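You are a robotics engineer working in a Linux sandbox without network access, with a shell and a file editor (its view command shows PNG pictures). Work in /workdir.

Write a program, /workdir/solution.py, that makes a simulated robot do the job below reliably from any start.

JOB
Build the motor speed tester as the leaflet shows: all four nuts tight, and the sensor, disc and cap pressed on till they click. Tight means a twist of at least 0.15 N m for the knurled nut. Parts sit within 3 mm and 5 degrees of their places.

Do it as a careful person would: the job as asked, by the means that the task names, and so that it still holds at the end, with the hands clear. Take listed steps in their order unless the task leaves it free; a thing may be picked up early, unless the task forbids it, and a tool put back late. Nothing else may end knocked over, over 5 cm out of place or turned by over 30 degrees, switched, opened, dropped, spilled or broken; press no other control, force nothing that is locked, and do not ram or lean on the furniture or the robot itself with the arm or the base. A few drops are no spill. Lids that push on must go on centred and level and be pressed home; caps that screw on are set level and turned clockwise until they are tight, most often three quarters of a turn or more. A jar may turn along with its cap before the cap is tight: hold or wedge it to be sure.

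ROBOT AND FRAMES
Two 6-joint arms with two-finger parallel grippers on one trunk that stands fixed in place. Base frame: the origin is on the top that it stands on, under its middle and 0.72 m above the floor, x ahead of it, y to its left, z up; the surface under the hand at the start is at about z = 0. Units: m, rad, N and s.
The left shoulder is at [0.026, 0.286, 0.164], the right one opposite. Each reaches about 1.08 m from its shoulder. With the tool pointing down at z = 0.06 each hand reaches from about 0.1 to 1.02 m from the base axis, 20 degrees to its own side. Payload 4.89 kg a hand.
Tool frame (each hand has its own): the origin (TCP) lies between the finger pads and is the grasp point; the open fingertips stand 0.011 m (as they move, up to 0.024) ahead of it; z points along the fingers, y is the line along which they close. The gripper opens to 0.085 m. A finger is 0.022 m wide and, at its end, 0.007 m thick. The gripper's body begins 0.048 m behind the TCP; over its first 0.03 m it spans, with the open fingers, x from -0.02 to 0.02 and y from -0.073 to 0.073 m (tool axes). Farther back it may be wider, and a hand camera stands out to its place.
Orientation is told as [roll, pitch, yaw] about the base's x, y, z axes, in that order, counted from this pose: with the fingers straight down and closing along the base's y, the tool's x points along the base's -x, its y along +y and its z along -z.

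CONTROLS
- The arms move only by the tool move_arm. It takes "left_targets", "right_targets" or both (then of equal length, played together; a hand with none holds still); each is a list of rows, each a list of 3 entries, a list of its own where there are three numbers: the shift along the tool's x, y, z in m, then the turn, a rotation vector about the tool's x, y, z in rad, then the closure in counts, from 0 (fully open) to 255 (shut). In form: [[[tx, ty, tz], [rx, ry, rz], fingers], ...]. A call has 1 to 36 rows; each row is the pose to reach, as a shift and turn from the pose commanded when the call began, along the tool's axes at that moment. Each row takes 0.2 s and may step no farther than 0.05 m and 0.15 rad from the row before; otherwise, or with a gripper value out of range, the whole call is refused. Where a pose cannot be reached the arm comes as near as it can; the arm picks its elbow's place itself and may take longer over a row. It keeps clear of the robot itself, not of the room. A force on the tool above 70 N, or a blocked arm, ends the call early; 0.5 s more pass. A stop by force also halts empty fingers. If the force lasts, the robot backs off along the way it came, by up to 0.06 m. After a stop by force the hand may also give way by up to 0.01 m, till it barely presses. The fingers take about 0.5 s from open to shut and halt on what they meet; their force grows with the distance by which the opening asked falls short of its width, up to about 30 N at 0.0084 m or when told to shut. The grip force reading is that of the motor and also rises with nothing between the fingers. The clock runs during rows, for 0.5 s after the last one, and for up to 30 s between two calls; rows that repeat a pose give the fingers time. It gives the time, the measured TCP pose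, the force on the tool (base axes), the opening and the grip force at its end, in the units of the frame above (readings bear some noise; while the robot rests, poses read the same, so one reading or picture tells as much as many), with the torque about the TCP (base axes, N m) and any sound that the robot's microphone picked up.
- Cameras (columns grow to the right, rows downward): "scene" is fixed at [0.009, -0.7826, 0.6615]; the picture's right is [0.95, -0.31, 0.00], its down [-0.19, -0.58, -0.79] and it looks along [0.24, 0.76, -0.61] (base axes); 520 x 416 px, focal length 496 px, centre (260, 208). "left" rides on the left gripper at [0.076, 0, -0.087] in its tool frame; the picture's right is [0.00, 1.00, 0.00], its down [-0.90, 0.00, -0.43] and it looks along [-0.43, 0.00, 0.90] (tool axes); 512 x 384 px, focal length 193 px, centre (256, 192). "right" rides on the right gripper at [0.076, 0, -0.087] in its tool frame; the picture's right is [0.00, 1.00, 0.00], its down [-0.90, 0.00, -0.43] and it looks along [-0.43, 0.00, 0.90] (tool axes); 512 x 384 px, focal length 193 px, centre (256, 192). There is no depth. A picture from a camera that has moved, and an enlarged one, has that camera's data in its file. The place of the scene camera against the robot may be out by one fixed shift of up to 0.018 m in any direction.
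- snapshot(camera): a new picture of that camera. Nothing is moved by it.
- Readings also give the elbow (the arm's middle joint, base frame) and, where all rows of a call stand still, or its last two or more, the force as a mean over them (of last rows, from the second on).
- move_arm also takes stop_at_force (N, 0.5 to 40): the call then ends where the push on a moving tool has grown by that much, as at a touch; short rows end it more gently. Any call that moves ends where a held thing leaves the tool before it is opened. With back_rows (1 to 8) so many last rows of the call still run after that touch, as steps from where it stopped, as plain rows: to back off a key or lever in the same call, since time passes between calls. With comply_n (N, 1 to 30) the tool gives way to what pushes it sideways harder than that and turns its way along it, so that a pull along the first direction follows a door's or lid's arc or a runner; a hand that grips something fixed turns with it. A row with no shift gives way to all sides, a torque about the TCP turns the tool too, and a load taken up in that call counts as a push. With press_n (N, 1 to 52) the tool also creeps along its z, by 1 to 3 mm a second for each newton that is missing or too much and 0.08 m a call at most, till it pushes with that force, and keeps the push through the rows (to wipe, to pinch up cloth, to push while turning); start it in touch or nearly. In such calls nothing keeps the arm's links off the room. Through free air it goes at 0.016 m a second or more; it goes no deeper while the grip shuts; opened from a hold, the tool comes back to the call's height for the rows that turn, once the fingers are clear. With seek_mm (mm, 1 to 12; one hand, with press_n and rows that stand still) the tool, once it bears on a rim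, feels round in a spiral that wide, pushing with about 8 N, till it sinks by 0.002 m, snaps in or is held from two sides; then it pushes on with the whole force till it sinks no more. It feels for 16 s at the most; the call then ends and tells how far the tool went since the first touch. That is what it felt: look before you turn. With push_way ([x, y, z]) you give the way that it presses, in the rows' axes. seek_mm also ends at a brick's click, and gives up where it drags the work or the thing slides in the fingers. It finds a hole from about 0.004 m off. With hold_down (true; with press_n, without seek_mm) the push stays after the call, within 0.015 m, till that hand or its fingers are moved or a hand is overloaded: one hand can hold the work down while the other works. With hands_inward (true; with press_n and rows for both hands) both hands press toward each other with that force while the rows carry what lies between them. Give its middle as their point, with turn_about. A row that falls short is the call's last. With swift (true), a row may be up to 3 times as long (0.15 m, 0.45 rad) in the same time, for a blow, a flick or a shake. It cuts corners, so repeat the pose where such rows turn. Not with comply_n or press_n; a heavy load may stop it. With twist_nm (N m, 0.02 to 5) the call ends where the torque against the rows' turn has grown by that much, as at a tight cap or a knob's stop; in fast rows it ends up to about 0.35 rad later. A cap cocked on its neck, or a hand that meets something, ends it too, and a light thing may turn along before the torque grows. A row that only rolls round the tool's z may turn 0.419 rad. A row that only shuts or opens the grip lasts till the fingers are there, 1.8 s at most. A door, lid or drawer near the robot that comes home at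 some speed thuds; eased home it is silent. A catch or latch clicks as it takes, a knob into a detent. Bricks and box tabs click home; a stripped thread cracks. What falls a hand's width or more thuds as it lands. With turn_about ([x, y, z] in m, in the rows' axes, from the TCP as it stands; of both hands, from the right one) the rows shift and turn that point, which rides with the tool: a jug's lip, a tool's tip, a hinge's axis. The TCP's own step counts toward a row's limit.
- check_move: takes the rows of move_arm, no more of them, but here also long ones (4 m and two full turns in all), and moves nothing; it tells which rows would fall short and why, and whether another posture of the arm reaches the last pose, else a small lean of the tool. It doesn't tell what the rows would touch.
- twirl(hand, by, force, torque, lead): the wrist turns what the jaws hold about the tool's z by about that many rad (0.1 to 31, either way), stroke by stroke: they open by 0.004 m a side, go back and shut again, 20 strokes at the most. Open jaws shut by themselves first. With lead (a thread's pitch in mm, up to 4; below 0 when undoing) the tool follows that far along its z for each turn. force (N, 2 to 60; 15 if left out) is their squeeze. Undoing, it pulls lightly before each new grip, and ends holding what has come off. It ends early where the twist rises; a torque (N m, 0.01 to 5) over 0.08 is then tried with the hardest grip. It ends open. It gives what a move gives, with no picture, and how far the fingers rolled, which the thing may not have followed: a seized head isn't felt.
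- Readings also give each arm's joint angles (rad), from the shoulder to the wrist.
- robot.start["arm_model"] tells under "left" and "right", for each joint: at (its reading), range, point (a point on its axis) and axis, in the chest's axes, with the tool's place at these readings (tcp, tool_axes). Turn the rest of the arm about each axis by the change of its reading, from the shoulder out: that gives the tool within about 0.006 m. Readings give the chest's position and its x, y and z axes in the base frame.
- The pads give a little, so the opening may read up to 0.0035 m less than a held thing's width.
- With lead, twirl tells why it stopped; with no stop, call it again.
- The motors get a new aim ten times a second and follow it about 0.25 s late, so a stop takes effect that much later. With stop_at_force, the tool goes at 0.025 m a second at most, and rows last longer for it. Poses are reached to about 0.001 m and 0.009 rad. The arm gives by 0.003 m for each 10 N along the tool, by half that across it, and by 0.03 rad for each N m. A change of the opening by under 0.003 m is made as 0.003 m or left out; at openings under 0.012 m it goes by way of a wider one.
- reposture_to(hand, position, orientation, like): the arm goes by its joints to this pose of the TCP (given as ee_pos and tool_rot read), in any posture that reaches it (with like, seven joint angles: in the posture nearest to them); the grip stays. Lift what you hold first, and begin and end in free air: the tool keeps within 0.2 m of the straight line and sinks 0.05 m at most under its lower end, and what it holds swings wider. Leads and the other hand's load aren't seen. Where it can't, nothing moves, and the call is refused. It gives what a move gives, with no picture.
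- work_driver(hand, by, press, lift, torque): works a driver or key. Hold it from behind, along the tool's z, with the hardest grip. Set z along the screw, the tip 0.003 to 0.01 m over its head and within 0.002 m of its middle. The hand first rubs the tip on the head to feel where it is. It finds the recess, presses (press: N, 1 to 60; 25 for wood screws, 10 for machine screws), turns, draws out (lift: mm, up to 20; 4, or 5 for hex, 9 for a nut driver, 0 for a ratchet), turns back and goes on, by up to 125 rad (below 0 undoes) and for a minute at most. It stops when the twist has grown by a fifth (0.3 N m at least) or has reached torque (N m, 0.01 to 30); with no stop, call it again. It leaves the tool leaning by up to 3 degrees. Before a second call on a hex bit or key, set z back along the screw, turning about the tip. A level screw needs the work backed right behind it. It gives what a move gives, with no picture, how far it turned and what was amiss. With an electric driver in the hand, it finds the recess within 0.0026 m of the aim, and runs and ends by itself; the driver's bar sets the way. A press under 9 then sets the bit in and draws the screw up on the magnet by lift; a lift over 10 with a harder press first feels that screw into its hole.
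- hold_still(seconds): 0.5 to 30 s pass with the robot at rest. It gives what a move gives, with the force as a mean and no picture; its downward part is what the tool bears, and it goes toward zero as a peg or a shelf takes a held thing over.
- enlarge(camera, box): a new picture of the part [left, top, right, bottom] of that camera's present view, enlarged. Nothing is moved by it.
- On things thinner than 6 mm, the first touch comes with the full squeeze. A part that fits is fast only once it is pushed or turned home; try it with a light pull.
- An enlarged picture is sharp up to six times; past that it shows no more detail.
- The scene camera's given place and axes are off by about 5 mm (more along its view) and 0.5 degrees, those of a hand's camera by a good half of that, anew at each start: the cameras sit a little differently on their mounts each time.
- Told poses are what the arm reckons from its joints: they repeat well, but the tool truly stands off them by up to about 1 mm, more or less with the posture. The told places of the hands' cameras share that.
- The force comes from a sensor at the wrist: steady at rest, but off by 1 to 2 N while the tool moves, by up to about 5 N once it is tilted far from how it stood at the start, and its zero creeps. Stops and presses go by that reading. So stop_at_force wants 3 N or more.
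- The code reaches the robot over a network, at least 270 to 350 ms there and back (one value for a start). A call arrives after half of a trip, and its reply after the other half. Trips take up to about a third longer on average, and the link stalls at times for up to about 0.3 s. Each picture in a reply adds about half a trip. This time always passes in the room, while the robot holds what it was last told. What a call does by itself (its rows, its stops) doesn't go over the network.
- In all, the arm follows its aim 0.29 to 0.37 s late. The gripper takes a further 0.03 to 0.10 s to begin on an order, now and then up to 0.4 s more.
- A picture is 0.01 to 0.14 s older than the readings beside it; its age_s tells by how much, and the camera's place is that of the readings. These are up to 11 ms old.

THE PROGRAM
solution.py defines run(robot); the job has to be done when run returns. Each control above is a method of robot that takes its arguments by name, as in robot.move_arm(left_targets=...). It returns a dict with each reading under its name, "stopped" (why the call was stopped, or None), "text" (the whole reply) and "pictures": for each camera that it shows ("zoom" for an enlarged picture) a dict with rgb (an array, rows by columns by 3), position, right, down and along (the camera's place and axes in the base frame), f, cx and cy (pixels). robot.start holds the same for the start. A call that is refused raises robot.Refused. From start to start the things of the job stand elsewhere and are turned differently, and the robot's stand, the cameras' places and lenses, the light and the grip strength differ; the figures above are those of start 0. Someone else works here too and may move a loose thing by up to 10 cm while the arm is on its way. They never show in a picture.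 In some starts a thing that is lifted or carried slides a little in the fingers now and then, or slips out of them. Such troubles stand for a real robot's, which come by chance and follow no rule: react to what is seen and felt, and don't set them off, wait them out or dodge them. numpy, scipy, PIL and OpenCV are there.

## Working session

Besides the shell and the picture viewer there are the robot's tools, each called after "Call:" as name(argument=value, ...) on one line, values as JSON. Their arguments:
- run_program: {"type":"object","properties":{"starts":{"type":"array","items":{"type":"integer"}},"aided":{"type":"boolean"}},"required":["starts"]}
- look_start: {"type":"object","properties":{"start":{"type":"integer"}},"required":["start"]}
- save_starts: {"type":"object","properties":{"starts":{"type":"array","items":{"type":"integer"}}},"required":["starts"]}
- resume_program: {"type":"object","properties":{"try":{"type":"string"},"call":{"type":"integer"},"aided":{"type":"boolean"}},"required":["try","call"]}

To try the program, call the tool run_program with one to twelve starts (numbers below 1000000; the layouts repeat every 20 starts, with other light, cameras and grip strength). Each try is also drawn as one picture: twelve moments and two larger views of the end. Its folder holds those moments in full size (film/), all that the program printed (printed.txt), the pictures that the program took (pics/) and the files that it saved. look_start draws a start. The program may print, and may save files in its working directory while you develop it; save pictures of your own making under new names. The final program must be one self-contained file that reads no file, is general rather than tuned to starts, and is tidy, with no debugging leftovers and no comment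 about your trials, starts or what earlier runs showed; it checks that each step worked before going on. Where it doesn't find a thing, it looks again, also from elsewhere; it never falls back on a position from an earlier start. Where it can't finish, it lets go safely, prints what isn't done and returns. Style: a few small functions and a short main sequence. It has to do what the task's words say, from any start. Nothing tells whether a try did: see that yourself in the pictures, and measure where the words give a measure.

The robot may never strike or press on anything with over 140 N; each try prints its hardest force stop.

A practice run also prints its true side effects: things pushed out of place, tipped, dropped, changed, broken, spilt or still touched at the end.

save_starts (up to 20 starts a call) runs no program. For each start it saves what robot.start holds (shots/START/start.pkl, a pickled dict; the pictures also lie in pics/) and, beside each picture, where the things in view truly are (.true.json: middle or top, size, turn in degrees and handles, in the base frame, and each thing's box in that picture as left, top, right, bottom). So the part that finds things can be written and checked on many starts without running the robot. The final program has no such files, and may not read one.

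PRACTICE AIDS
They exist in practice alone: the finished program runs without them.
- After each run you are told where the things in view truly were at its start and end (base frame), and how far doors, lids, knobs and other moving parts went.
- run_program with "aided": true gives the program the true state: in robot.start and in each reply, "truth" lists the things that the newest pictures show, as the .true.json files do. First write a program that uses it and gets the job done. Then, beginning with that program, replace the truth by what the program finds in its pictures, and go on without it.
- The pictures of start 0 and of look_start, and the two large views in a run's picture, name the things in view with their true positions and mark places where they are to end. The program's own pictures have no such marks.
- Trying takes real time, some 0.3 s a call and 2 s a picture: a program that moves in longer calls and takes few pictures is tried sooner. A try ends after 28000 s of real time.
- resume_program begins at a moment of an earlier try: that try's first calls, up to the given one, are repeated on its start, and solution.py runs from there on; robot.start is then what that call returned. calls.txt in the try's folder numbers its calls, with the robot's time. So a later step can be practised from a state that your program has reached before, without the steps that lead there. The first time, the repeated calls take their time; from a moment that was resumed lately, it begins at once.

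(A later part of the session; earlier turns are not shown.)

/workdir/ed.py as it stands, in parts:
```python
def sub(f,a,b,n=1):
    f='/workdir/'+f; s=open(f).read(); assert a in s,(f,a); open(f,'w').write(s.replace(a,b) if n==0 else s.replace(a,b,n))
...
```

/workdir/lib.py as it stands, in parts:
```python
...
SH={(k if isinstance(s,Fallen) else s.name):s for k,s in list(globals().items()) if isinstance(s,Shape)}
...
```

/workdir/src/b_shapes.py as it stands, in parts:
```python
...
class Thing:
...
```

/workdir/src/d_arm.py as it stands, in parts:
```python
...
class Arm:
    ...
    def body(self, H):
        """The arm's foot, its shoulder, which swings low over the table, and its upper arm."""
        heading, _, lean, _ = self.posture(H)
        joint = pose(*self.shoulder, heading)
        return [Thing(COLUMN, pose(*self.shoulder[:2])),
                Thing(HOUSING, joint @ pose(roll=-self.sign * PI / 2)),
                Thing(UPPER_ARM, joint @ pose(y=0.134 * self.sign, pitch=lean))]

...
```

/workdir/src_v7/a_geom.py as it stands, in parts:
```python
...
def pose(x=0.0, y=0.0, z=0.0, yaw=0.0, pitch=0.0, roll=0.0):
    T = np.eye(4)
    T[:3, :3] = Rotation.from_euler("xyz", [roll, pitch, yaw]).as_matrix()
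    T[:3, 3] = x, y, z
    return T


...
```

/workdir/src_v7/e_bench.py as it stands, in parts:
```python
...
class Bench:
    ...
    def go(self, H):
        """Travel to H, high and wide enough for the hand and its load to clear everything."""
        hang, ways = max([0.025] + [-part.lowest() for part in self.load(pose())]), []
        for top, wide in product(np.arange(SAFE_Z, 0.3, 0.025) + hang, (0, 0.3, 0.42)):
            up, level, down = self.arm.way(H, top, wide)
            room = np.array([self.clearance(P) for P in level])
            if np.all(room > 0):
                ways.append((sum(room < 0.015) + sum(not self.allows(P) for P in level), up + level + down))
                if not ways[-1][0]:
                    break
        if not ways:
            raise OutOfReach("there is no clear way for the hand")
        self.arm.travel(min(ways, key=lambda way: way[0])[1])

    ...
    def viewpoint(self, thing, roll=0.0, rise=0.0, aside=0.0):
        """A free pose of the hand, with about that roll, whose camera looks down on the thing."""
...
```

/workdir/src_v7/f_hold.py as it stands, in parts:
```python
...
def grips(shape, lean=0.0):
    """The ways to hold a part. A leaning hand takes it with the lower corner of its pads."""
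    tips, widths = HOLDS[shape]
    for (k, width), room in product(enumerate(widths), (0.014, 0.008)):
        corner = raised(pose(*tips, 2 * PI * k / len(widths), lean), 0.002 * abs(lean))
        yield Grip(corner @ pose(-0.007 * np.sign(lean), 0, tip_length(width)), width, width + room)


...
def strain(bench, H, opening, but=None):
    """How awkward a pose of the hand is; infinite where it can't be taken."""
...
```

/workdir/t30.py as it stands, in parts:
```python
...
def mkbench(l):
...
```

```bash
cd /workdir && cat > t72.py <<'E'
from t30 import *
def bench(l):
    b=mkbench(l); lf=[t for t in b.scenery if t.shape is LEAFLET]
    b.scenery=[Thing(WALL,pose(np.median([t.pose[0,3] for t in lf]))),Thing(TRUNK,pose())]+b.idle.body(pose(*b.idle.shoulder[:2],.35,-1.4*b.idle.sign)@pose(.485-.065*b.idle.sign))+lf
    return b
if __name__=='__main__':
  l=int(sys.argv[1]); sh=SH[sys.argv[2]]; b=bench(l); b.loose=[]; b.tester=[]
  ys=b.arm.shoulder[1]+np.arange(.42,-.45,-.03) if l==12 else np.arange(.3,-.65,-.03)
  print('      '+' '.join(f'{100*y:3.0f}' for y in ys))
  for x in np.arange(.26,-.08,-.04):
    row=''
    for y in ys:
        p=Thing(sh,pose(x,y,0,.3))
        if min(np.hypot(x-.06,abs(y)-.42)-.076-sh.radius,p.gap(b.scenery[1]))<0: row+='   #'; continue
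        try: b.viewpoint(p); v=' '
        except OutOfReach: v='v'
        c='-'
        for k,lean in enumerate(LEANS):
            gs=[g for g in grips(sh,lean)][1::2]
            if any(strain(b,p.pose@g.pose,g.opening)<np.inf for g in gs[::max(1,len(gs)//12)]): c=str((k+1)//2); break
        row+=f'  {v}{c}'
    print(f'{x:5.2f}'+row,flush=True)
E
time (python3 t72.py 12 disc > o1.txt & python3 t72.py 12 sensor > o2.txt; wait); cat o1.txt o2.txt
```

```text
       84  81  78  75  72  69  66  63  60  57  54  51  48  45  42  39  36  33  30  27  24  21  18  15  12   9   6   3   0
 0.26   0   0   0   0   0   0   0   0   0   0   1   1   1   1   1   1   1   1   1   0   0   0   0   0   0   0   0   0   0
 0.22   0   0   0   0   0   0   0   0   1   1   1   1   2   2   2   2   1   1   1   1   1   0   0   0   0   0   0   0   0
 0.18   0   0   0   0   0   0   0   1   1   1   1   2   2   3   #   3   2   2   2   1   1   1   0   0   0   0   0   0   0
 0.14   0   0   0   0   0   0   0   1   1   1   2   #   #   #   #   #   #   #   2   2   1   1   0   0   0   0   0   0   0
 0.10   0   0   0   0   0   0   1   1   1   2   3   #   #   #   #   #   #   #   4   2   1   1   1   0   0   0   0   1   1
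 0.06   0   0   0   0   0   0   1   1   1   2   #   #   #   #   #   #   #   #   #   2   1   1   1   0   0   #   #   #   #
 0.02   0   0   0   0   0   0   1   1   1   2   3   #   #   #   #   #   #   #   3   2   1   1   1   0   0   #   #   #   #
-0.02   0   0   0   0   0   0   0   1   1   2   2   #   #   #   #   #   #   #   2   1   1   1   0   0   0   #   #   #   #
-0.06   0   0   0   0   0   0   0   1   1   1   2   2   2   3   #   3   2   2   2   1   1   1   0   0   0   #   #   #   #
       84  81  78  75  72  69  66  63  60  57  54  51  48  45  42  39  36  33  30  27  24  21  18  15  12   9   6   3   0
 0.26   0   0   0   0   0   0   0   0   0   0   1   1   1   1   2   2   1   1   1   0   0   0   0   0   0   0   0   0   0
 0.22   0   0   0   0   0   0   0   0   1   1   1   1   1   3   3   3   2   2   1   1   1   0   0   0   0   0   0   0   0
 0.18   0   0   0   0   0   0   0   0   1   1   2   2   2   4   -   4   3   2   2   1   1   0   0   0   0   0   0   0   0
 0.14   0   0   0   0   0   0   0   1   2   2   2   3   -   #   #   #   -   3   2   1   1   1   0   0   0   0   0   0   0
 0.10   0   0   0   0   0   0   0   1   2   3   4   -   #   #   #   #   #   -   4   2   1   1   0   0   0   0   1   1   1
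 0.06   0   0   0   0   0   0   1   1   2   3   -   #   #   #   #   #   #   #   -   3   2   1   1   0   0   1   3   #   #
 0.02   0   0   0   0   0   0   0   1   1   2   4   -   #   #   #   #   #   -   3   3   2   1   0   0   0   -   #   #   #
-0.02   0   0   0   0   0   0   0   1   1   1   2   3   -   #   #   #   -   3   2   2   2   1   0   0   0   -   #   #   #
-0.06   0   0   0   0   0   0   0   0   1   1   2   2   3   4   -   4   2   2   2   1   1   0   0   0   0   2   #   #   #
real	0m21.085s
user	0m39.701s
sys	0m0.123s
```

```bash
cd /workdir && python3 - <<'E'
from ed import *
sub('src/e_bench.py','''            if np.all(room > 0):
''','''            if np.all(room > np.minimum(0, np.maximum.accumulate(room) - 0.003)):  # it may leave a tight spot
''')
E
free -m; nproc; grep -h -o "rss=[0-9]*" runs/028*/log.txt | sort -t= -k2 -n | tail -1; cat x_att.py; EXTRA=x_att.py ./build.sh
```

```text
               total        used        free      shared  buff/cache   available
Mem:            3984         372        3252          13         609        3612
Swap:              0           0           0
2
rss=280
ATTEMPTS=4
```

Call:
run_program(starts=[182,183,187,188,189,191,193,195,196,198])

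```text
start 182: the program ran to its end; ended at 825 s after 403 calls; force stops 0; side effects: board leaflet was pushed out of place; picture: runs/030_start182/film.png
truly, at the start (base frame, m): steel base middle [0.252, -0.086, 0.06], turned 129.0 degrees; square post middle [0.358, 0.12, 0.053], turned -53.0 degrees; square post middle [0.393, 0.146, 0.053], turned -53.0 degrees; square post middle [0.384, 0.085, 0.053], turned -53.0 degrees; square post middle [0.42, 0.111, 0.053], turned -53.0 degrees; top plate middle [0.47, -0.1, 0.02], turned -90.0 degrees; test motor middle [0.438, -0.333, 0.059], turned 170.0 degrees; speed sensor middle [0.31, -0.23, 0.01], turned -101.0 degrees; striped disc middle [0.288, -0.357, 0.009], turned 4.0 degrees; shaft cap middle [0.439, -0.402, 0.01], turned -180.0 degrees; knurled nut middle [0.209, 0.09, 0.007], turned 63.0 degrees; knurled nut middle [0.403, -0.064, 0.007], turned -166.0 degrees; knurled nut middle [0.498, 0.055, 0.007], turned -26.0 degrees; knurled nut middle [0.286, 0.25, 0.007], turned -65.0 degrees; control board leaflet middle [0.626, -0.69, 0.133], turned -90.0 degrees; fuse middle [0.491, -0.508, 0.016], turned -90.0 degrees
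truly, at the end (base frame, m): steel base middle [0.252, -0.086, 0.06], turned 129.0 degrees; square post middle [0.283, -0.164, 0.059], turned -51.0 degrees; square post middle [0.429, 0.159, 0.008], turned -147.0 degrees; square post middle [0.322, -0.132, 0.059], turned -51.0 degrees; square post middle [0.222, -0.007, 0.059], turned -141.0 degrees; top plate middle [0.47, -0.1, 0.02], turned -90.0 degrees; test motor middle [0.438, -0.333, 0.059], turned 170.0 degrees; striped disc middle [0.288, -0.357, 0.009], turned 4.0 degrees; shaft cap middle [0.439, -0.402, 0.01], turned -180.0 degrees; knurled nut middle [0.403, -0.064, 0.007], turned -166.0 degrees; knurled nut middle [0.498, 0.055, 0.007], turned -26.0 degrees; relay middle [0.367, -0.516, 0.013], turned -90.0 degrees; fuse middle [0.455, -0.508, 0.016], turned -90.0 degrees; relay middle [0.419, -0.462, 0.013], turned -90.0 degrees; motor driver middle [0.367, -0.462, 0.012], turned -90.0 degrees; motor driver middle [0.315, -0.516, 0.012], turned -90.0 degrees
While at the post: the part slipped out of the fingers.
While at the post: no post is to be seen within reach.
While at the post: no post is to be seen within reach.
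While at the post: no post is to be seen within reach.
Not fitted: post, top plate, nut, nut, nut, nut, motor, sensor, disc, cap

start 183: the program ran to its end; ended at 1482 s after 429 calls; force stops 0; side effects: none; picture: runs/030_start183/film.png
truly, at the start (base frame, m): steel base middle [0.219, -0.085, 0.06], turned -77.0 degrees; square post middle [0.373, -0.02, 0.053], turned -72.0 degrees; square post middle [0.414, -0.006, 0.053], turned -72.0 degrees; square post middle [0.386, -0.061, 0.053], turned -72.0 degrees; square post middle [0.428, -0.048, 0.053], turned -72.0 degrees; top plate middle [0.479, -0.197, 0.02], turned -90.0 degrees; test motor middle [0.363, -0.485, 0.059], turned -174.0 degrees; speed sensor middle [0.223, -0.48, 0.01], turned 178.0 degrees; striped disc middle [0.36, -0.352, 0.009], turned 49.0 degrees; shaft cap middle [0.491, -0.426, 0.01], turned 139.0 degrees; knurled nut middle [0.351, -0.191, 0.007], turned -63.0 degrees; knurled nut middle [0.294, -0.234, 0.007], turned -11.0 degrees; knurled nut middle [0.272, 0.093, 0.007], turned -161.0 degrees; knurled nut middle [0.463, 0.098, 0.007], turned 17.0 degrees; relay middle [0.419, -0.562, 0.013], turned -90.0 degrees; fuse middle [0.455, -0.608, 0.016], turned -90.0 degrees
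truly, at the end (base frame, m): steel base middle [0.218, -0.086, 0.06], turned -77.0 degrees; square post middle [0.212, -0.17, 0.059], turned -77.0 degrees; square post middle [0.175, -0.015, 0.059], turned -77.0 degrees; square post middle [0.261, -0.159, 0.059], turned -77.0 degrees; square post middle [0.224, -0.002, 0.059], turned -167.0 degrees; top plate middle [0.218, -0.086, 0.111], turned -77.0 degrees; test motor middle [0.219, -0.086, 0.102], turned -77.0 degrees; speed sensor middle [0.209, -0.048, 0.115], turned -77.0 degrees; striped disc middle [0.219, -0.086, 0.138], turned -77.0 degrees; shaft cap middle [0.219, -0.086, 0.157], turned -177.0 degrees; knurled nut middle [0.261, -0.159, 0.119], turned -78.0 degrees; knurled nut middle [0.224, -0.003, 0.119], turned -56.0 degrees; knurled nut middle [0.175, -0.014, 0.119], turned 126.0 degrees; knurled nut middle [0.212, -0.17, 0.119], turned -45.0 degrees; peg board middle [0.401, -0.034, 0.013], turned -72.0 degrees; orange banana plug middle [0.279, 0.205, 0.006], turned -90.0 degrees
While at the sensor: something is in the fingers' way.
While at the sensor: something is in the fingers' way.
The tester is built.

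start 187: the program ran to its end; ended at 1340 s after 347 calls; force stops 0; side effects: none; picture: runs/030_start187/film.png
truly, at the start (base frame, m): steel base middle [0.362, -0.123, 0.06], turned -92.0 degrees; square post middle [0.336, 0.129, 0.053], turned -125.0 degrees; square post middle [0.373, 0.104, 0.053], turned -125.0 degrees; square post middle [0.311, 0.093, 0.053], turned -125.0 degrees; square post middle [0.348, 0.068, 0.053], turned -125.0 degrees; top plate middle [0.249, -0.072, 0.008], turned 89.0 degrees; test motor middle [0.594, -0.378, 0.059], turned -80.0 degrees; speed sensor middle [0.475, -0.204, 0.01], turned -121.0 degrees; striped disc middle [0.348, -0.334, 0.009], turned -97.0 degrees; shaft cap middle [0.203, -0.237, 0.01], turned 92.0 degrees; knurled nut middle [0.21, 0.067, 0.007], turned 176.0 degrees; knurled nut middle [0.473, 0.026, 0.007], turned 37.0 degrees; knurled nut middle [0.514, 0.17, 0.007], turned -8.0 degrees; knurled nut middle [0.207, 0.143, 0.007], turned -110.0 degrees; speed tester leaflet middle [0.619, -0.096, 0.133], turned -89.0 degrees; control board leaflet middle [0.626, -0.69, 0.133], turned -90.0 degrees
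truly, at the end (base frame, m): steel base middle [0.36, -0.123, 0.06], turned -92.0 degrees; square post middle [0.338, -0.042, 0.059], turned -92.0 degrees; square post middle [0.388, -0.044, 0.059], turned -92.0 degrees; square post middle [0.332, -0.203, 0.059], turned 178.0 degrees; square post middle [0.382, -0.204, 0.059], turned 178.0 degrees; top plate middle [0.36, -0.123, 0.111], turned 88.0 degrees; test motor middle [0.36, -0.124, 0.102], turned 88.0 degrees; speed sensor middle [0.359, -0.162, 0.115], turned -93.0 degrees; striped disc middle [0.36, -0.124, 0.138], turned 88.0 degrees; shaft cap middle [0.36, -0.124, 0.157], turned 150.0 degrees; knurled nut middle [0.382, -0.204, 0.119], turned 112.0 degrees; knurled nut middle [0.338, -0.042, 0.119], turned 50.0 degrees; knurled nut middle [0.387, -0.044, 0.119], turned 19.0 degrees; knurled nut middle [0.332, -0.202, 0.119], turned 177.0 degrees; speed tester leaflet middle [0.619, -0.096, 0.133], turned -89.0 degrees; plate rest middle [0.47, -0.1, 0.006], turned -90.0 degrees
The tester is built.

start 188: the program ran to its end; ended at 1358 s after 354 calls; force stops 0; side effects: none; picture: runs/030_start188/film.png
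truly, at the start (base frame, m): steel base middle [0.376, -0.126, 0.06], turned -88.0 degrees; square post middle [0.308, 0.11, 0.053], turned -83.0 degrees; square post middle [0.351, 0.115, 0.053], turned -83.0 degrees; square post middle [0.313, 0.066, 0.053], turned -83.0 degrees; square post middle [0.357, 0.071, 0.053], turned -83.0 degrees; top plate middle [0.194, -0.105, 0.008], turned 57.0 degrees; test motor middle [0.402, -0.321, 0.059], turned -174.0 degrees; speed sensor middle [0.486, -0.218, 0.01], turned -172.0 degrees; striped disc middle [0.22, -0.338, 0.009], turned 44.0 degrees; shaft cap middle [0.381, -0.388, 0.01], turned -141.0 degrees; knurled nut middle [0.414, 0.14, 0.007], turned -161.0 degrees; knurled nut middle [0.49, 0.146, 0.007], turned -82.0 degrees; knurled nut middle [0.321, 0.018, 0.007], turned -94.0 degrees; knurled nut middle [0.171, 0.038, 0.007], turned -109.0 degrees; speed tester leaflet middle [0.626, -0.086, 0.133], turned -89.0 degrees; plate rest middle [0.47, -0.1, 0.006], turned -90.0 degrees
truly, at the end (base frame, m): steel base middle [0.375, -0.127, 0.06], turned -88.0 degrees; square post middle [0.353, -0.207, 0.059], turned -88.0 degrees; square post middle [0.347, -0.047, 0.059], turned -178.0 degrees; square post middle [0.398, -0.046, 0.059], turned -179.0 degrees; top plate middle [0.375, -0.127, 0.111], turned 92.0 degrees; test motor middle [0.375, -0.127, 0.102], turned 92.0 degrees; speed sensor middle [0.376, -0.166, 0.115], turned -88.0 degrees; striped disc middle [0.375, -0.127, 0.138], turned 92.0 degrees; shaft cap middle [0.375, -0.127, 0.157], turned -34.0 degrees; knurled nut middle [0.398, -0.046, 0.119], turned -168.0 degrees; knurled nut middle [0.353, -0.208, 0.119], turned 164.0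 degrees; knurled nut middle [0.348, -0.048, 0.119], turned -163.0 degrees; knurled nut middle [0.403, -0.206, 0.119], turned -176.0 degrees; speed tester leaflet middle [0.626, -0.086, 0.133], turned -89.0 degrees; plate rest middle [0.47, -0.1, 0.006], turned -90.0 degrees; peg board middle [0.332, 0.09, 0.013], turned -83.0 degrees
The tester is built.

start 189: the program ran to its end; ended at 1452 s after 414 calls; force stops 0; side effects: none; picture: runs/030_start189/film.png
truly, at the start (base frame, m): steel base middle [0.351, -0.13, 0.06], turned -74.0 degrees; square post middle [0.396, 0.112, 0.053], turned -58.0 degrees; square post middle [0.434, 0.135, 0.053], turned -58.0 degrees; square post middle [0.42, 0.075, 0.053], turned -58.0 degrees; square post middle [0.457, 0.098, 0.053], turned -58.0 degrees; top plate middle [0.418, 0.248, 0.008], turned 172.0 degrees; test motor middle [0.522, -0.387, 0.059], turned -129.0 degrees; speed sensor middle [0.437, -0.293, 0.01], turned 171.0 degrees; striped disc middle [0.267, -0.381, 0.009], turned 169.0 degrees; shaft cap middle [0.167, -0.276, 0.01], turned 20.0 degrees; knurled nut middle [0.224, -0.01, 0.007], turned -174.0 degrees; knurled nut middle [0.332, 0.076, 0.007], turned 119.0 degrees; knurled nut middle [0.476, 0.192, 0.007], turned 65.0 degrees; knurled nut middle [0.226, -0.165, 0.007], turned 91.0 degrees; relay middle [0.419, -0.462, 0.013], turned -90.0 degrees; fuse middle [0.455, -0.508, 0.016], turned -90.0 degrees
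truly, at the end (base frame, m): steel base middle [0.349, -0.131, 0.06], turned -74.0 degrees; square post middle [0.347, -0.215, 0.059], turned -74.0 degrees; square post middle [0.303, -0.061, 0.059], turned -164.0 degrees; square post middle [0.395, -0.202, 0.059], turned -164.0 degrees; square post middle [0.351, -0.047, 0.059], turned -164.0 degrees; top plate middle [0.349, -0.131, 0.111], turned -74.0 degrees; test motor middle [0.349, -0.13, 0.102], turned -74.0 degrees; speed sensor middle [0.338, -0.093, 0.115], turned 105.0 degrees; striped disc middle [0.349, -0.13, 0.138], turned -74.0 degrees; shaft cap middle [0.349, -0.13, 0.157], turned 126.0 degrees; knurled nut middle [0.351, -0.047, 0.119], turned 176.0 degrees; knurled nut middle [0.395, -0.201, 0.119], turned 64.0 degrees; knurled nut middle [0.303, -0.061, 0.119], turned 38.0 degrees; knurled nut middle [0.347, -0.215, 0.119], turned 57.0 degrees; plate rest middle [0.47, -0.1, 0.006], turned -90.0 degrees; speed tester leaflet middle [0.626, -0.106, 0.133], turned -87.0 degrees
While at the sensor: the sensor is no longer there.
The tester is built.

start 191: the program ran to its end; ended at 1590 s after 490 calls; force stops 0; side effects: none; picture: runs/030_start191/film.png
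truly, at the start (base frame, m): steel base middle [0.19, -0.117, 0.06], turned -2.0 degrees; square post middle [0.413, 0.107, 0.053], turned -90.0 degrees; square post middle [0.457, 0.107, 0.053], turned -90.0 degrees; square post middle [0.413, 0.063, 0.053], turned -90.0 degrees; square post middle [0.457, 0.063, 0.053], turned -90.0 degrees; top plate middle [0.411, -0.072, 0.015], turned 81.0 degrees; test motor middle [0.477, -0.27, 0.059], turned 11.0 degrees; speed sensor middle [0.367, -0.288, 0.01], turned 68.0 degrees; striped disc middle [0.266, -0.271, 0.009], turned -10.0 degrees; shaft cap middle [0.564, -0.368, 0.01], turned -116.0 degrees; knurled nut middle [0.175, 0.206, 0.007], turned -109.0 degrees; knurled nut middle [0.292, -0.014, 0.007], turned -35.0 degrees; knurled nut middle [0.312, 0.177, 0.007], turned -31.0 degrees; knurled nut middle [0.225, 0.014, 0.007], turned 149.0 degrees; speed tester leaflet middle [0.633, -0.085, 0.133], turned -90.0 degrees; peg board middle [0.435, 0.085, 0.013], turned -90.0 degrees
truly, at the end (base frame, m): steel base middle [0.188, -0.118, 0.06], turned -2.0 degrees; square post middle [0.267, -0.146, 0.059], turned -1.0 degrees; square post middle [0.107, -0.14, 0.059], turned -92.0 degrees; square post middle [0.269, -0.095, 0.059], turned -2.0 degrees; square post middle [0.11, -0.091, 0.059], turned -93.0 degrees; top plate middle [0.188, -0.118, 0.111], turned -2.0 degrees; test motor middle [0.188, -0.118, 0.102], turned -1.0 degrees; speed sensor middle [0.149, -0.117, 0.115], turned 178.0 degrees; striped disc middle [0.188, -0.118, 0.138], turned -5.0 degrees; shaft cap middle [0.188, -0.118, 0.157], turned -105.0 degrees; knurled nut middle [0.267, -0.146, 0.119], turned -162.0 degrees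; knurled nut middle [0.109, -0.091, 0.119], turned -131.0 degrees; knurled nut middle [0.107, -0.141, 0.119], turned -46.0 degrees; knurled nut middle [0.269, -0.096, 0.119], turned 140.0 degrees; plate rest middle [0.445, -0.059, 0.006], turned -70.0 degrees; peg board middle [0.435, 0.085, 0.013], turned -90.0 degrees
While at the nut: the part slipped out of the fingers.
While at the nut: the part slipped out of the fingers.
While at the sensor: the sensor is no longer there.
While at the disc: the disc does not sit true.
The tester is built.

start 193: the program ran to its end; ended at 1226 s after 333 calls; force stops 0; side effects: none; picture: runs/030_start193/film.png
truly, at the start (base frame, m): steel base middle [0.328, -0.113, 0.06], turned -108.0 degrees; square post middle [0.428, 0.092, 0.053], turned -82.0 degrees; square post middle [0.471, 0.099, 0.053], turned -82.0 degrees; square post middle [0.434, 0.049, 0.053], turned -82.0 degrees; square post middle [0.478, 0.055, 0.053], turned -82.0 degrees; top plate middle [0.458, -0.113, 0.02], turned -94.0 degrees; test motor middle [0.478, -0.255, 0.059], turned -2.0 degrees; speed sensor middle [0.538, -0.374, 0.01], turned -138.0 degrees; striped disc middle [0.337, -0.336, 0.009], turned 129.0 degrees; shaft cap middle [0.457, -0.394, 0.01], turned -158.0 degrees; knurled nut middle [0.398, 0.177, 0.007], turned 7.0 degrees; knurled nut middle [0.301, 0.062, 0.007], turned -118.0 degrees; knurled nut middle [0.291, 0.115, 0.007], turned 25.0 degrees; knurled nut middle [0.34, 0.176, 0.007], turned 11.0 degrees; fuse middle [0.491, -0.508, 0.016], turned -90.0 degrees; fuse middle [0.455, -0.508, 0.016], turned -90.0 degrees
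truly, at the end (base frame, m): steel base middle [0.327, -0.114, 0.06], turned -108.0 degrees; square post middle [0.279, -0.182, 0.059], turned -108.0 degrees; square post middle [0.327, -0.03, 0.059], turned 163.0 degrees; square post middle [0.327, -0.197, 0.059], turned 162.0 degrees; square post middle [0.375, -0.045, 0.059], turned 162.0 degrees; top plate middle [0.327, -0.114, 0.111], turned -108.0 degrees; test motor middle [0.327, -0.114, 0.102], turned -107.0 degrees; speed sensor middle [0.339, -0.077, 0.115], turned -107.0 degrees; striped disc middle [0.327, -0.114, 0.138], turned -107.0 degrees; shaft cap middle [0.327, -0.114, 0.157], turned -56.0 degrees; knurled nut middle [0.326, -0.198, 0.119], turned -16.0 degrees; knurled nut middle [0.375, -0.045, 0.119], turned 169.0 degrees; knurled nut middle [0.279, -0.182, 0.119], turned -64.0 degrees; knurled nut middle [0.327, -0.03, 0.119], turned -32.0 degrees; plate rest middle [0.458, -0.113, 0.006], turned -94.0 degrees; speed tester leaflet middle [0.626, -0.1, 0.133], turned -90.0 degrees
The tester is built.

start 195: the program ran to its end; ended at 2087 s after 703 calls; force stops 0; side effects: none; picture: runs/030_start195/film.png
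truly, at the start (base frame, m): steel base middle [0.338, -0.129, 0.06], turned -67.0 degrees; square post middle [0.363, 0.068, 0.053], turned -95.0 degrees; square post middle [0.406, 0.064, 0.053], turned -95.0 degrees; square post middle [0.359, 0.024, 0.053], turned -95.0 degrees; square post middle [0.403, 0.02, 0.053], turned -95.0 degrees; top plate middle [0.475, -0.114, 0.02], turned -91.0 degrees; test motor middle [0.136, -0.203, 0.059], turned 158.0 degrees; speed sensor middle [0.439, -0.368, 0.01], turned -64.0 degrees; striped disc middle [0.3, -0.313, 0.009], turned -105.0 degrees; shaft cap middle [0.198, -0.435, 0.01], turned -68.0 degrees; knurled nut middle [0.357, 0.187, 0.007], turned 177.0 degrees; knurled nut middle [0.177, -0.086, 0.007], turned 92.0 degrees; knurled nut middle [0.206, 0.101, 0.007], turned 120.0 degrees; knurled nut middle [0.229, -0.086, 0.007], turned 101.0 degrees; relay middle [0.367, -0.516, 0.013], turned -90.0 degrees; motor driver middle [0.367, -0.462, 0.012], turned -90.0 degrees
truly, at the end (base frame, m): steel base middle [0.337, -0.13, 0.06], turned -68.0 degrees; square post middle [0.284, -0.065, 0.059], turned -67.0 degrees; square post middle [0.33, -0.047, 0.059], turned -68.0 degrees; square post middle [0.344, -0.213, 0.059], turned -158.0 degrees; square post middle [0.39, -0.195, 0.059], turned -158.0 degrees; top plate middle [0.337, -0.13, 0.111], turned -68.0 degrees; test motor middle [0.136, -0.203, 0.059], turned 158.0 degrees; speed sensor middle [0.439, -0.368, 0.01], turned -64.0 degrees; striped disc middle [0.3, -0.313, 0.009], turned -105.0 degrees; shaft cap middle [0.271, -0.22, 0.01], turned 53.0 degrees; knurled nut middle [0.344, -0.214, 0.119], turned 149.0 degrees; knurled nut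 middle [0.33, -0.047, 0.119], turned 63.0 degrees; knurled nut middle [0.39, -0.195, 0.119], turned 64.0 degrees; knurled nut middle [0.295, -0.107, 0.021], turned -18.0 degrees; motor driver middle [0.315, -0.462, 0.012], turned -90.0 degrees; plate rest middle [0.475, -0.114, 0.006], turned -91.0 degrees
While at the top plate: the part slipped out of the fingers.
While at the top plate: the top plate does not sit well in the fingers.
While at the nut: the part slipped out of the fingers.
While at the nut: no nut is to be seen within reach.
While at the nut: no nut is to be seen within reach.
While at the nut: no nut is to be seen within reach.
While at the nut: no nut is to be seen within reach.
Not fitted: nut, motor, sensor, disc, cap

start 196: the program ran to its end; ended at 1523 s after 419 calls; force stops 0; side effects: none; picture: runs/030_start196/film.png
truly, at the start (base frame, m): steel base middle [0.228, -0.086, 0.06], turned 72.0 degrees; square post middle [0.303, 0.116, 0.053], turned -102.0 degrees; square post middle [0.346, 0.107, 0.053], turned -102.0 degrees; square post middle [0.294, 0.073, 0.053], turned -102.0 degrees; square post middle [0.337, 0.064, 0.053], turned -102.0 degrees; top plate middle [0.365, -0.1, 0.02], turned -86.0 degrees; test motor middle [0.374, -0.403, 0.059], turned 120.0 degrees; speed sensor middle [0.529, -0.33, 0.01], turned -68.0 degrees; striped disc middle [0.274, -0.286, 0.009], turned -167.0 degrees; shaft cap middle [0.157, -0.243, 0.01], turned -32.0 degrees; knurled nut middle [0.104, -0.022, 0.007], turned -65.0 degrees; knurled nut middle [0.334, 0.196, 0.007], turned 72.0 degrees; knurled nut middle [0.085, -0.103, 0.007], turned 72.0 degrees; knurled nut middle [0.144, 0.076, 0.007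], turned -140.0 degrees; control board leaflet middle [0.526, -0.69, 0.133], turned -90.0 degrees; speed tester leaflet middle [0.534, -0.068, 0.133], turned -90.0 degrees
truly, at the end (base frame, m): steel base middle [0.226, -0.087, 0.06], turned 72.0 degrees; square post middle [0.227, -0.003, 0.059], turned -108.0 degrees; square post middle [0.275, -0.019, 0.059], turned -109.0 degrees; square post middle [0.178, -0.155, 0.059], turned 162.0 degrees; square post middle [0.225, -0.171, 0.059], turned 164.0 degrees; top plate middle [0.227, -0.087, 0.111], turned -108.0 degrees; test motor middle [0.226, -0.086, 0.102], turned -108.0 degrees; speed sensor middle [0.239, -0.049, 0.115], turned 72.0 degrees; striped disc middle [0.226, -0.086, 0.138], turned -108.0 degrees; shaft cap middle [0.226, -0.086, 0.157], turned -95.0 degrees; knurled nut middle [0.275, -0.019, 0.119], turned -32.0 degrees; knurled nut middle [0.178, -0.155, 0.119], turned 8.0 degrees; knurled nut middle [0.227, -0.003, 0.119], turned 36.0 degrees; knurled nut middle [0.225, -0.171, 0.119], turned -164.0 degrees; plate rest middle [0.365, -0.1, 0.006], turned -86.0 degrees; peg board middle [0.32, 0.09, 0.013], turned -102.0 degrees
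While at the nut: the fingers did not close on the nut.
The tester is built.

start 198: the program ran to its end; ended at 1320 s after 366 calls; force stops 0; side effects: none; picture: runs/030_start198/film.png
truly, at the start (base frame, m): steel base middle [0.351, -0.091, 0.06], turned -95.0 degrees; square post middle [0.366, 0.105, 0.053], turned -82.0 degrees; square post middle [0.41, 0.111, 0.053], turned -82.0 degrees; square post middle [0.372, 0.062, 0.053], turned -82.0 degrees; square post middle [0.416, 0.068, 0.053], turned -82.0 degrees; top plate middle [0.467, -0.145, 0.02], turned -95.0 degrees; test motor middle [0.372, -0.268, 0.059], turned 171.0 degrees; speed sensor middle [0.51, -0.36, 0.01], turned 157.0 degrees; striped disc middle [0.186, -0.302, 0.009], turned 49.0 degrees; shaft cap middle [0.447, -0.313, 0.01], turned 26.0 degrees; knurled nut middle [0.229, 0.123, 0.007], turned -123.0 degrees; knurled nut middle [0.265, 0.07, 0.007], turned 156.0 degrees; knurled nut middle [0.248, -0.193, 0.007], turned 134.0 degrees; knurled nut middle [0.249, -0.107, 0.007], turned 73.0 degrees; speed tester leaflet middle [0.625, -0.078, 0.133], turned -90.0 degrees; fuse middle [0.491, -0.508, 0.016], turned -90.0 degrees
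truly, at the end (base frame, m): steel base middle [0.349, -0.092, 0.06], turned -95.0 degrees; square post middle [0.317, -0.169, 0.059], turned -95.0 degrees; square post middle [0.332, -0.01, 0.059], turned 175.0 degrees; square post middle [0.367, -0.174, 0.059], turned 175.0 degrees; square post middle [0.381, -0.014, 0.059], turned 175.0 degrees; top plate middle [0.35, -0.092, 0.111], turned -95.0 degrees; test motor middle [0.35, -0.091, 0.102], turned -95.0 degrees; speed sensor middle [0.353, -0.053, 0.115], turned -95.0 degrees; striped disc middle [0.35, -0.091, 0.138], turned -95.0 degrees; shaft cap middle [0.35, -0.091, 0.157], turned 67.0 degrees; knurled nut middle [0.367, -0.174, 0.119], turned 131.0 degrees; knurled nut middle [0.332, -0.01, 0.119], turned 79.0 degrees; knurled nut middle [0.317, -0.169, 0.119], turned 71.0 degrees; knurled nut middle [0.381, -0.014, 0.119], turned 86.0 degrees; speed tester leaflet middle [0.625, -0.078, 0.133], turned -90.0 degrees; plate rest middle [0.467, -0.145, 0.006], turned -95.0 degrees
While at the disc: the disc is no longer there.
The tester is built.
```

```bash
cd /workdir; grep -n -E "STOCK|RECOG|FAILED|PUT|STEP" runs/030_start182/log.txt | cut -c1-230 | head -50; grep -n -B1 -E "leant|heard" runs/030_start182/log.txt | cut -c1-330 | head -30
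```

```text
48:## STOCK peg b(388,115)0.62 top p(468,-101)0.82 nut(208,89)0.93 nut(402,-65)0.92 nut(496,53)0.90 nut(286,249)0.87 motor(438,-335)0.70 senso(308,-231)0.64 disc(286,-357)0.64 cap(438,-403)0.86
49:## STEP 1 post after call 26 t 61.1
92:## STEP 2 post after call 46 t 105.6
135:## STEP 3 post after call 66 t 142.8
178:## STEP 4 post after call 86 t 183.1
199:## FAILED the part slipped out of the fingers
226:## STOCK peg b(388,115)0.86 top p(468,-101)0.82 nut(402,-65)0.92 nut(208,89)0.92 nut(496,53)0.90 nut(286,249)0.87 motor(438,-335)0.65 senso(308,-231)0.65 disc(286,-357)0.67 cap(438,-403)0.85
227:## STEP 4 post after call 112 t 237.6
245:## RECOG 122 post [448.0, 151.0] <POST_DOWN [428.9, 159.3, -0.7] yaw123.4 tilt4.0 s0.96> [('POST_DOWN', 1.0), ('POST_DOWN', 1.0), ('POST_DOWN', 0.96)]
255:## RECOG 128 post [414.0, 201.0] <POST_DOWN [429.2, 159.5, -1.2] yaw123.4 tilt4.8 s1.00> [('POST_DOWN', 1.0), ('POST_DOWN', 1.0), ('POST_DOWN', 1.0)]
259:## RECOG 130 post [283.0, -126.0] None [('UP', 1.0), ('UP', 0.71), ('UP', 0.71)]
263:## RECOG 132 post [220.0, -48.0] None [('POST_DOWN', 0.74), ('UP', 0.64), ('UP', 0.48)]
275:## RECOG 138 post [384.0, 84.0] None [('POST_DOWN', 0.69), ('POST_DOWN', 0.63), ('POST_DOWN', 0.59)]
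293:## RECOG 148 post [357.0, 119.0] None [('POST_DOWN', 0.9), ('POST_DOWN', 0.6), ('POST_DOWN', 0.58)]
311:## RECOG 158 post [419.0, 111.0] <POST_DOWN [428.8, 159.3, -0.8] yaw123.4 tilt3.5 s0.96> [('POST_DOWN', 1.0), ('POST_DOWN', 1.0), ('POST_DOWN', 0.96)]
329:## RECOG 168 post [392.0, 146.0] <POST_DOWN [428.8, 159.5, -0.9] yaw123.4 tilt3.7 s0.96> [('POST_DOWN', 0.99), ('POST_DOWN', 0.99), ('POST_DOWN', 0.96)]
341:## RECOG 174 post [222.0, 47.0] None [('UP', 0.71), ('UP', 0.5), ('POST_DOWN', 0.44)]
353:## RECOG 180 post [282.0, 233.0] None [('UP', 0.5), ('UP', 0.45), ('UP', 0.43)]
365:## RECOG 186 post [222.0, 109.0] None [('UP', 0.46), ('POST_DOWN', 0.43), ('POST_DOWN', 0.43)]
366:## FAILED no post is to be seen within reach
393:## STOCK peg b(388,115)0.85 top p(468,-101)0.82 nut(208,89)0.93 nut(402,-65)0.92 nut(284,249)0.78 nut(496,53)0.65 motor(438,-335)0.67 senso(308,-231)0.64 disc(286,-357)0.64 cap(438,-403)0.83
394:## STEP 4 post after call 202 t 419.6
412:## RECOG 212 post [414.0, 201.0] <POST_DOWN [428.7, 159.3, 0.0] yaw123.4 tilt0.0 s0.96> [('POST_DOWN', 1.0), ('POST_DOWN', 1.0), ('POST_DOWN', 0.96)]
422:## RECOG 218 post [448.0, 151.0] <POST_DOWN [428.9, 159.5, -1.1] yaw123.4 tilt3.5 s0.99> [('POST_DOWN', 1.0), ('POST_DOWN', 1.0), ('POST_DOWN', 0.99)]
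426:## RECOG 220 post [574.0, 235.0] None [('POST_DOWN', 0.43), ('POST_DOWN', 0.43), ('POST_DOWN', 0.43)]
430:## RECOG 222 post [448.0, -307.0] None [('UP', 0.43), ('POST_DOWN', 0.4), ('UP', 0.38)]
434:## RECOG 224 post [598.0, -335.0] None [('POST_DOWN', 0.57), ('POST_DOWN', 0.54), ('POST_DOWN', 0.53)]
444:## RECOG 230 post [584.0, -453.0] None [('POST_DOWN', 0.77), ('POST_DOWN', 0.77), ('POST_DOWN', 0.63)]
448:## RECOG 232 post [283.0, -126.0] None [('UP', 1.0), ('UP', 1.0), ('UP', 0.71)]
452:## RECOG 234 post [221.0, -48.0] None [('POST_DOWN', 1.0), ('UP', 0.5), ('POST_DOWN', 0.46)]
470:## RECOG 244 post [384.0, 84.0] None [('POST_DOWN', 0.73), ('POST_DOWN', 0.71), ('POST_DOWN', 0.64)]
488:## RECOG 254 post [357.0, 119.0] None [('POST_DOWN', 0.86), ('POST_DOWN', 0.61), ('UP', 0.54)]
506:## RECOG 264 post [419.0, 111.0] <POST_DOWN [429.2, 159.5, -0.9] yaw123.4 tilt4.6 s1.00> [('POST_DOWN', 1.0), ('POST_DOWN', 1.0), ('POST_DOWN', 1.0)]
524:## RECOG 274 post [392.0, 146.0] <POST_DOWN [429.3, 159.7, -1.5] yaw123.4 tilt5.3 s0.95> [('POST_DOWN', 1.0), ('POST_DOWN', 0.99), ('POST_DOWN', 0.95)]
536:## RECOG 280 post [210.0, 45.0] None [('UP', 1.0), ('POST_DOWN', 0.51), ('POST_DOWN', 0.49)]
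548:## RECOG 286 post [210.0, 109.0] None [('UP', 0.52), ('POST_DOWN', 0.44), ('POST_DOWN', 0.43)]
560:## RECOG 292 post [480.0, 19.0] None [('POST_DOWN', 0.53), ('POST_DOWN', 0.53), ('POST_DOWN', 0.51)]
561:## FAILED no post is to be seen within reach
588:## STOCK peg b(388,115)0.85 top p(468,-101)0.80 nut(208,89)0.93 nut(402,-65)0.92 nut(286,249)0.87 nut(496,53)0.73 motor(438,-335)0.71 senso(308,-231)0.65 disc(286,-357)0.63 cap(438,-403)0.86
589:## STEP 4 post after call 308 t 633.6
607:## RECOG 318 post [448.0, 151.0] None [('POST_DOWN', 1.0), ('POST_DOWN', 1.0), ('POST_DOWN', 0.75)]
617:## RECOG 324 post [408.0, 197.0] <POST_DOWN [429.3, 159.5, -1.5] yaw123.5 tilt4.4 s0.94> [('POST_DOWN', 1.0), ('POST_DOWN', 1.0), ('POST_DOWN', 0.94)]
621:## RECOG 326 post [594.0, 281.0] None [('POST_DOWN', 0.43), ('POST_DOWN', 0.43), ('POST_DOWN', 0.43)]
631:## RECOG 332 post [590.0, -309.0] None [('POST_DOWN', 0.74), ('POST_DOWN', 0.73), ('POST_DOWN', 0.6)]
635:## RECOG 334 post [440.0, -319.0] None [('UP', 0.41), ('POST_DOWN', 0.4), ('UP', 0.34)]
645:## RECOG 340 post [598.0, -451.0] None [('POST_DOWN', 0.86), ('POST_DOWN', 0.77), ('POST_DOWN', 0.61)]
649:## RECOG 342 post [283.0, -126.0] None [('UP', 1.0), ('UP', 1.0), ('UP', 0.71)]
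653:## RECOG 344 post [221.0, -48.0] None [('UP', 1.0), ('UP', 0.5), ('POST_DOWN', 0.48)]
665:## RECOG 350 post [384.0, 84.0] None [('POST_DOWN', 0.67), ('POST_DOWN', 0.64), ('POST_DOWN', 0.57)]
677:## RECOG 356 post [357.0, 119.0] None [('POST_DOWN', 0.69), ('POST_DOWN', 0.66), ('UP', 0.52)]
```

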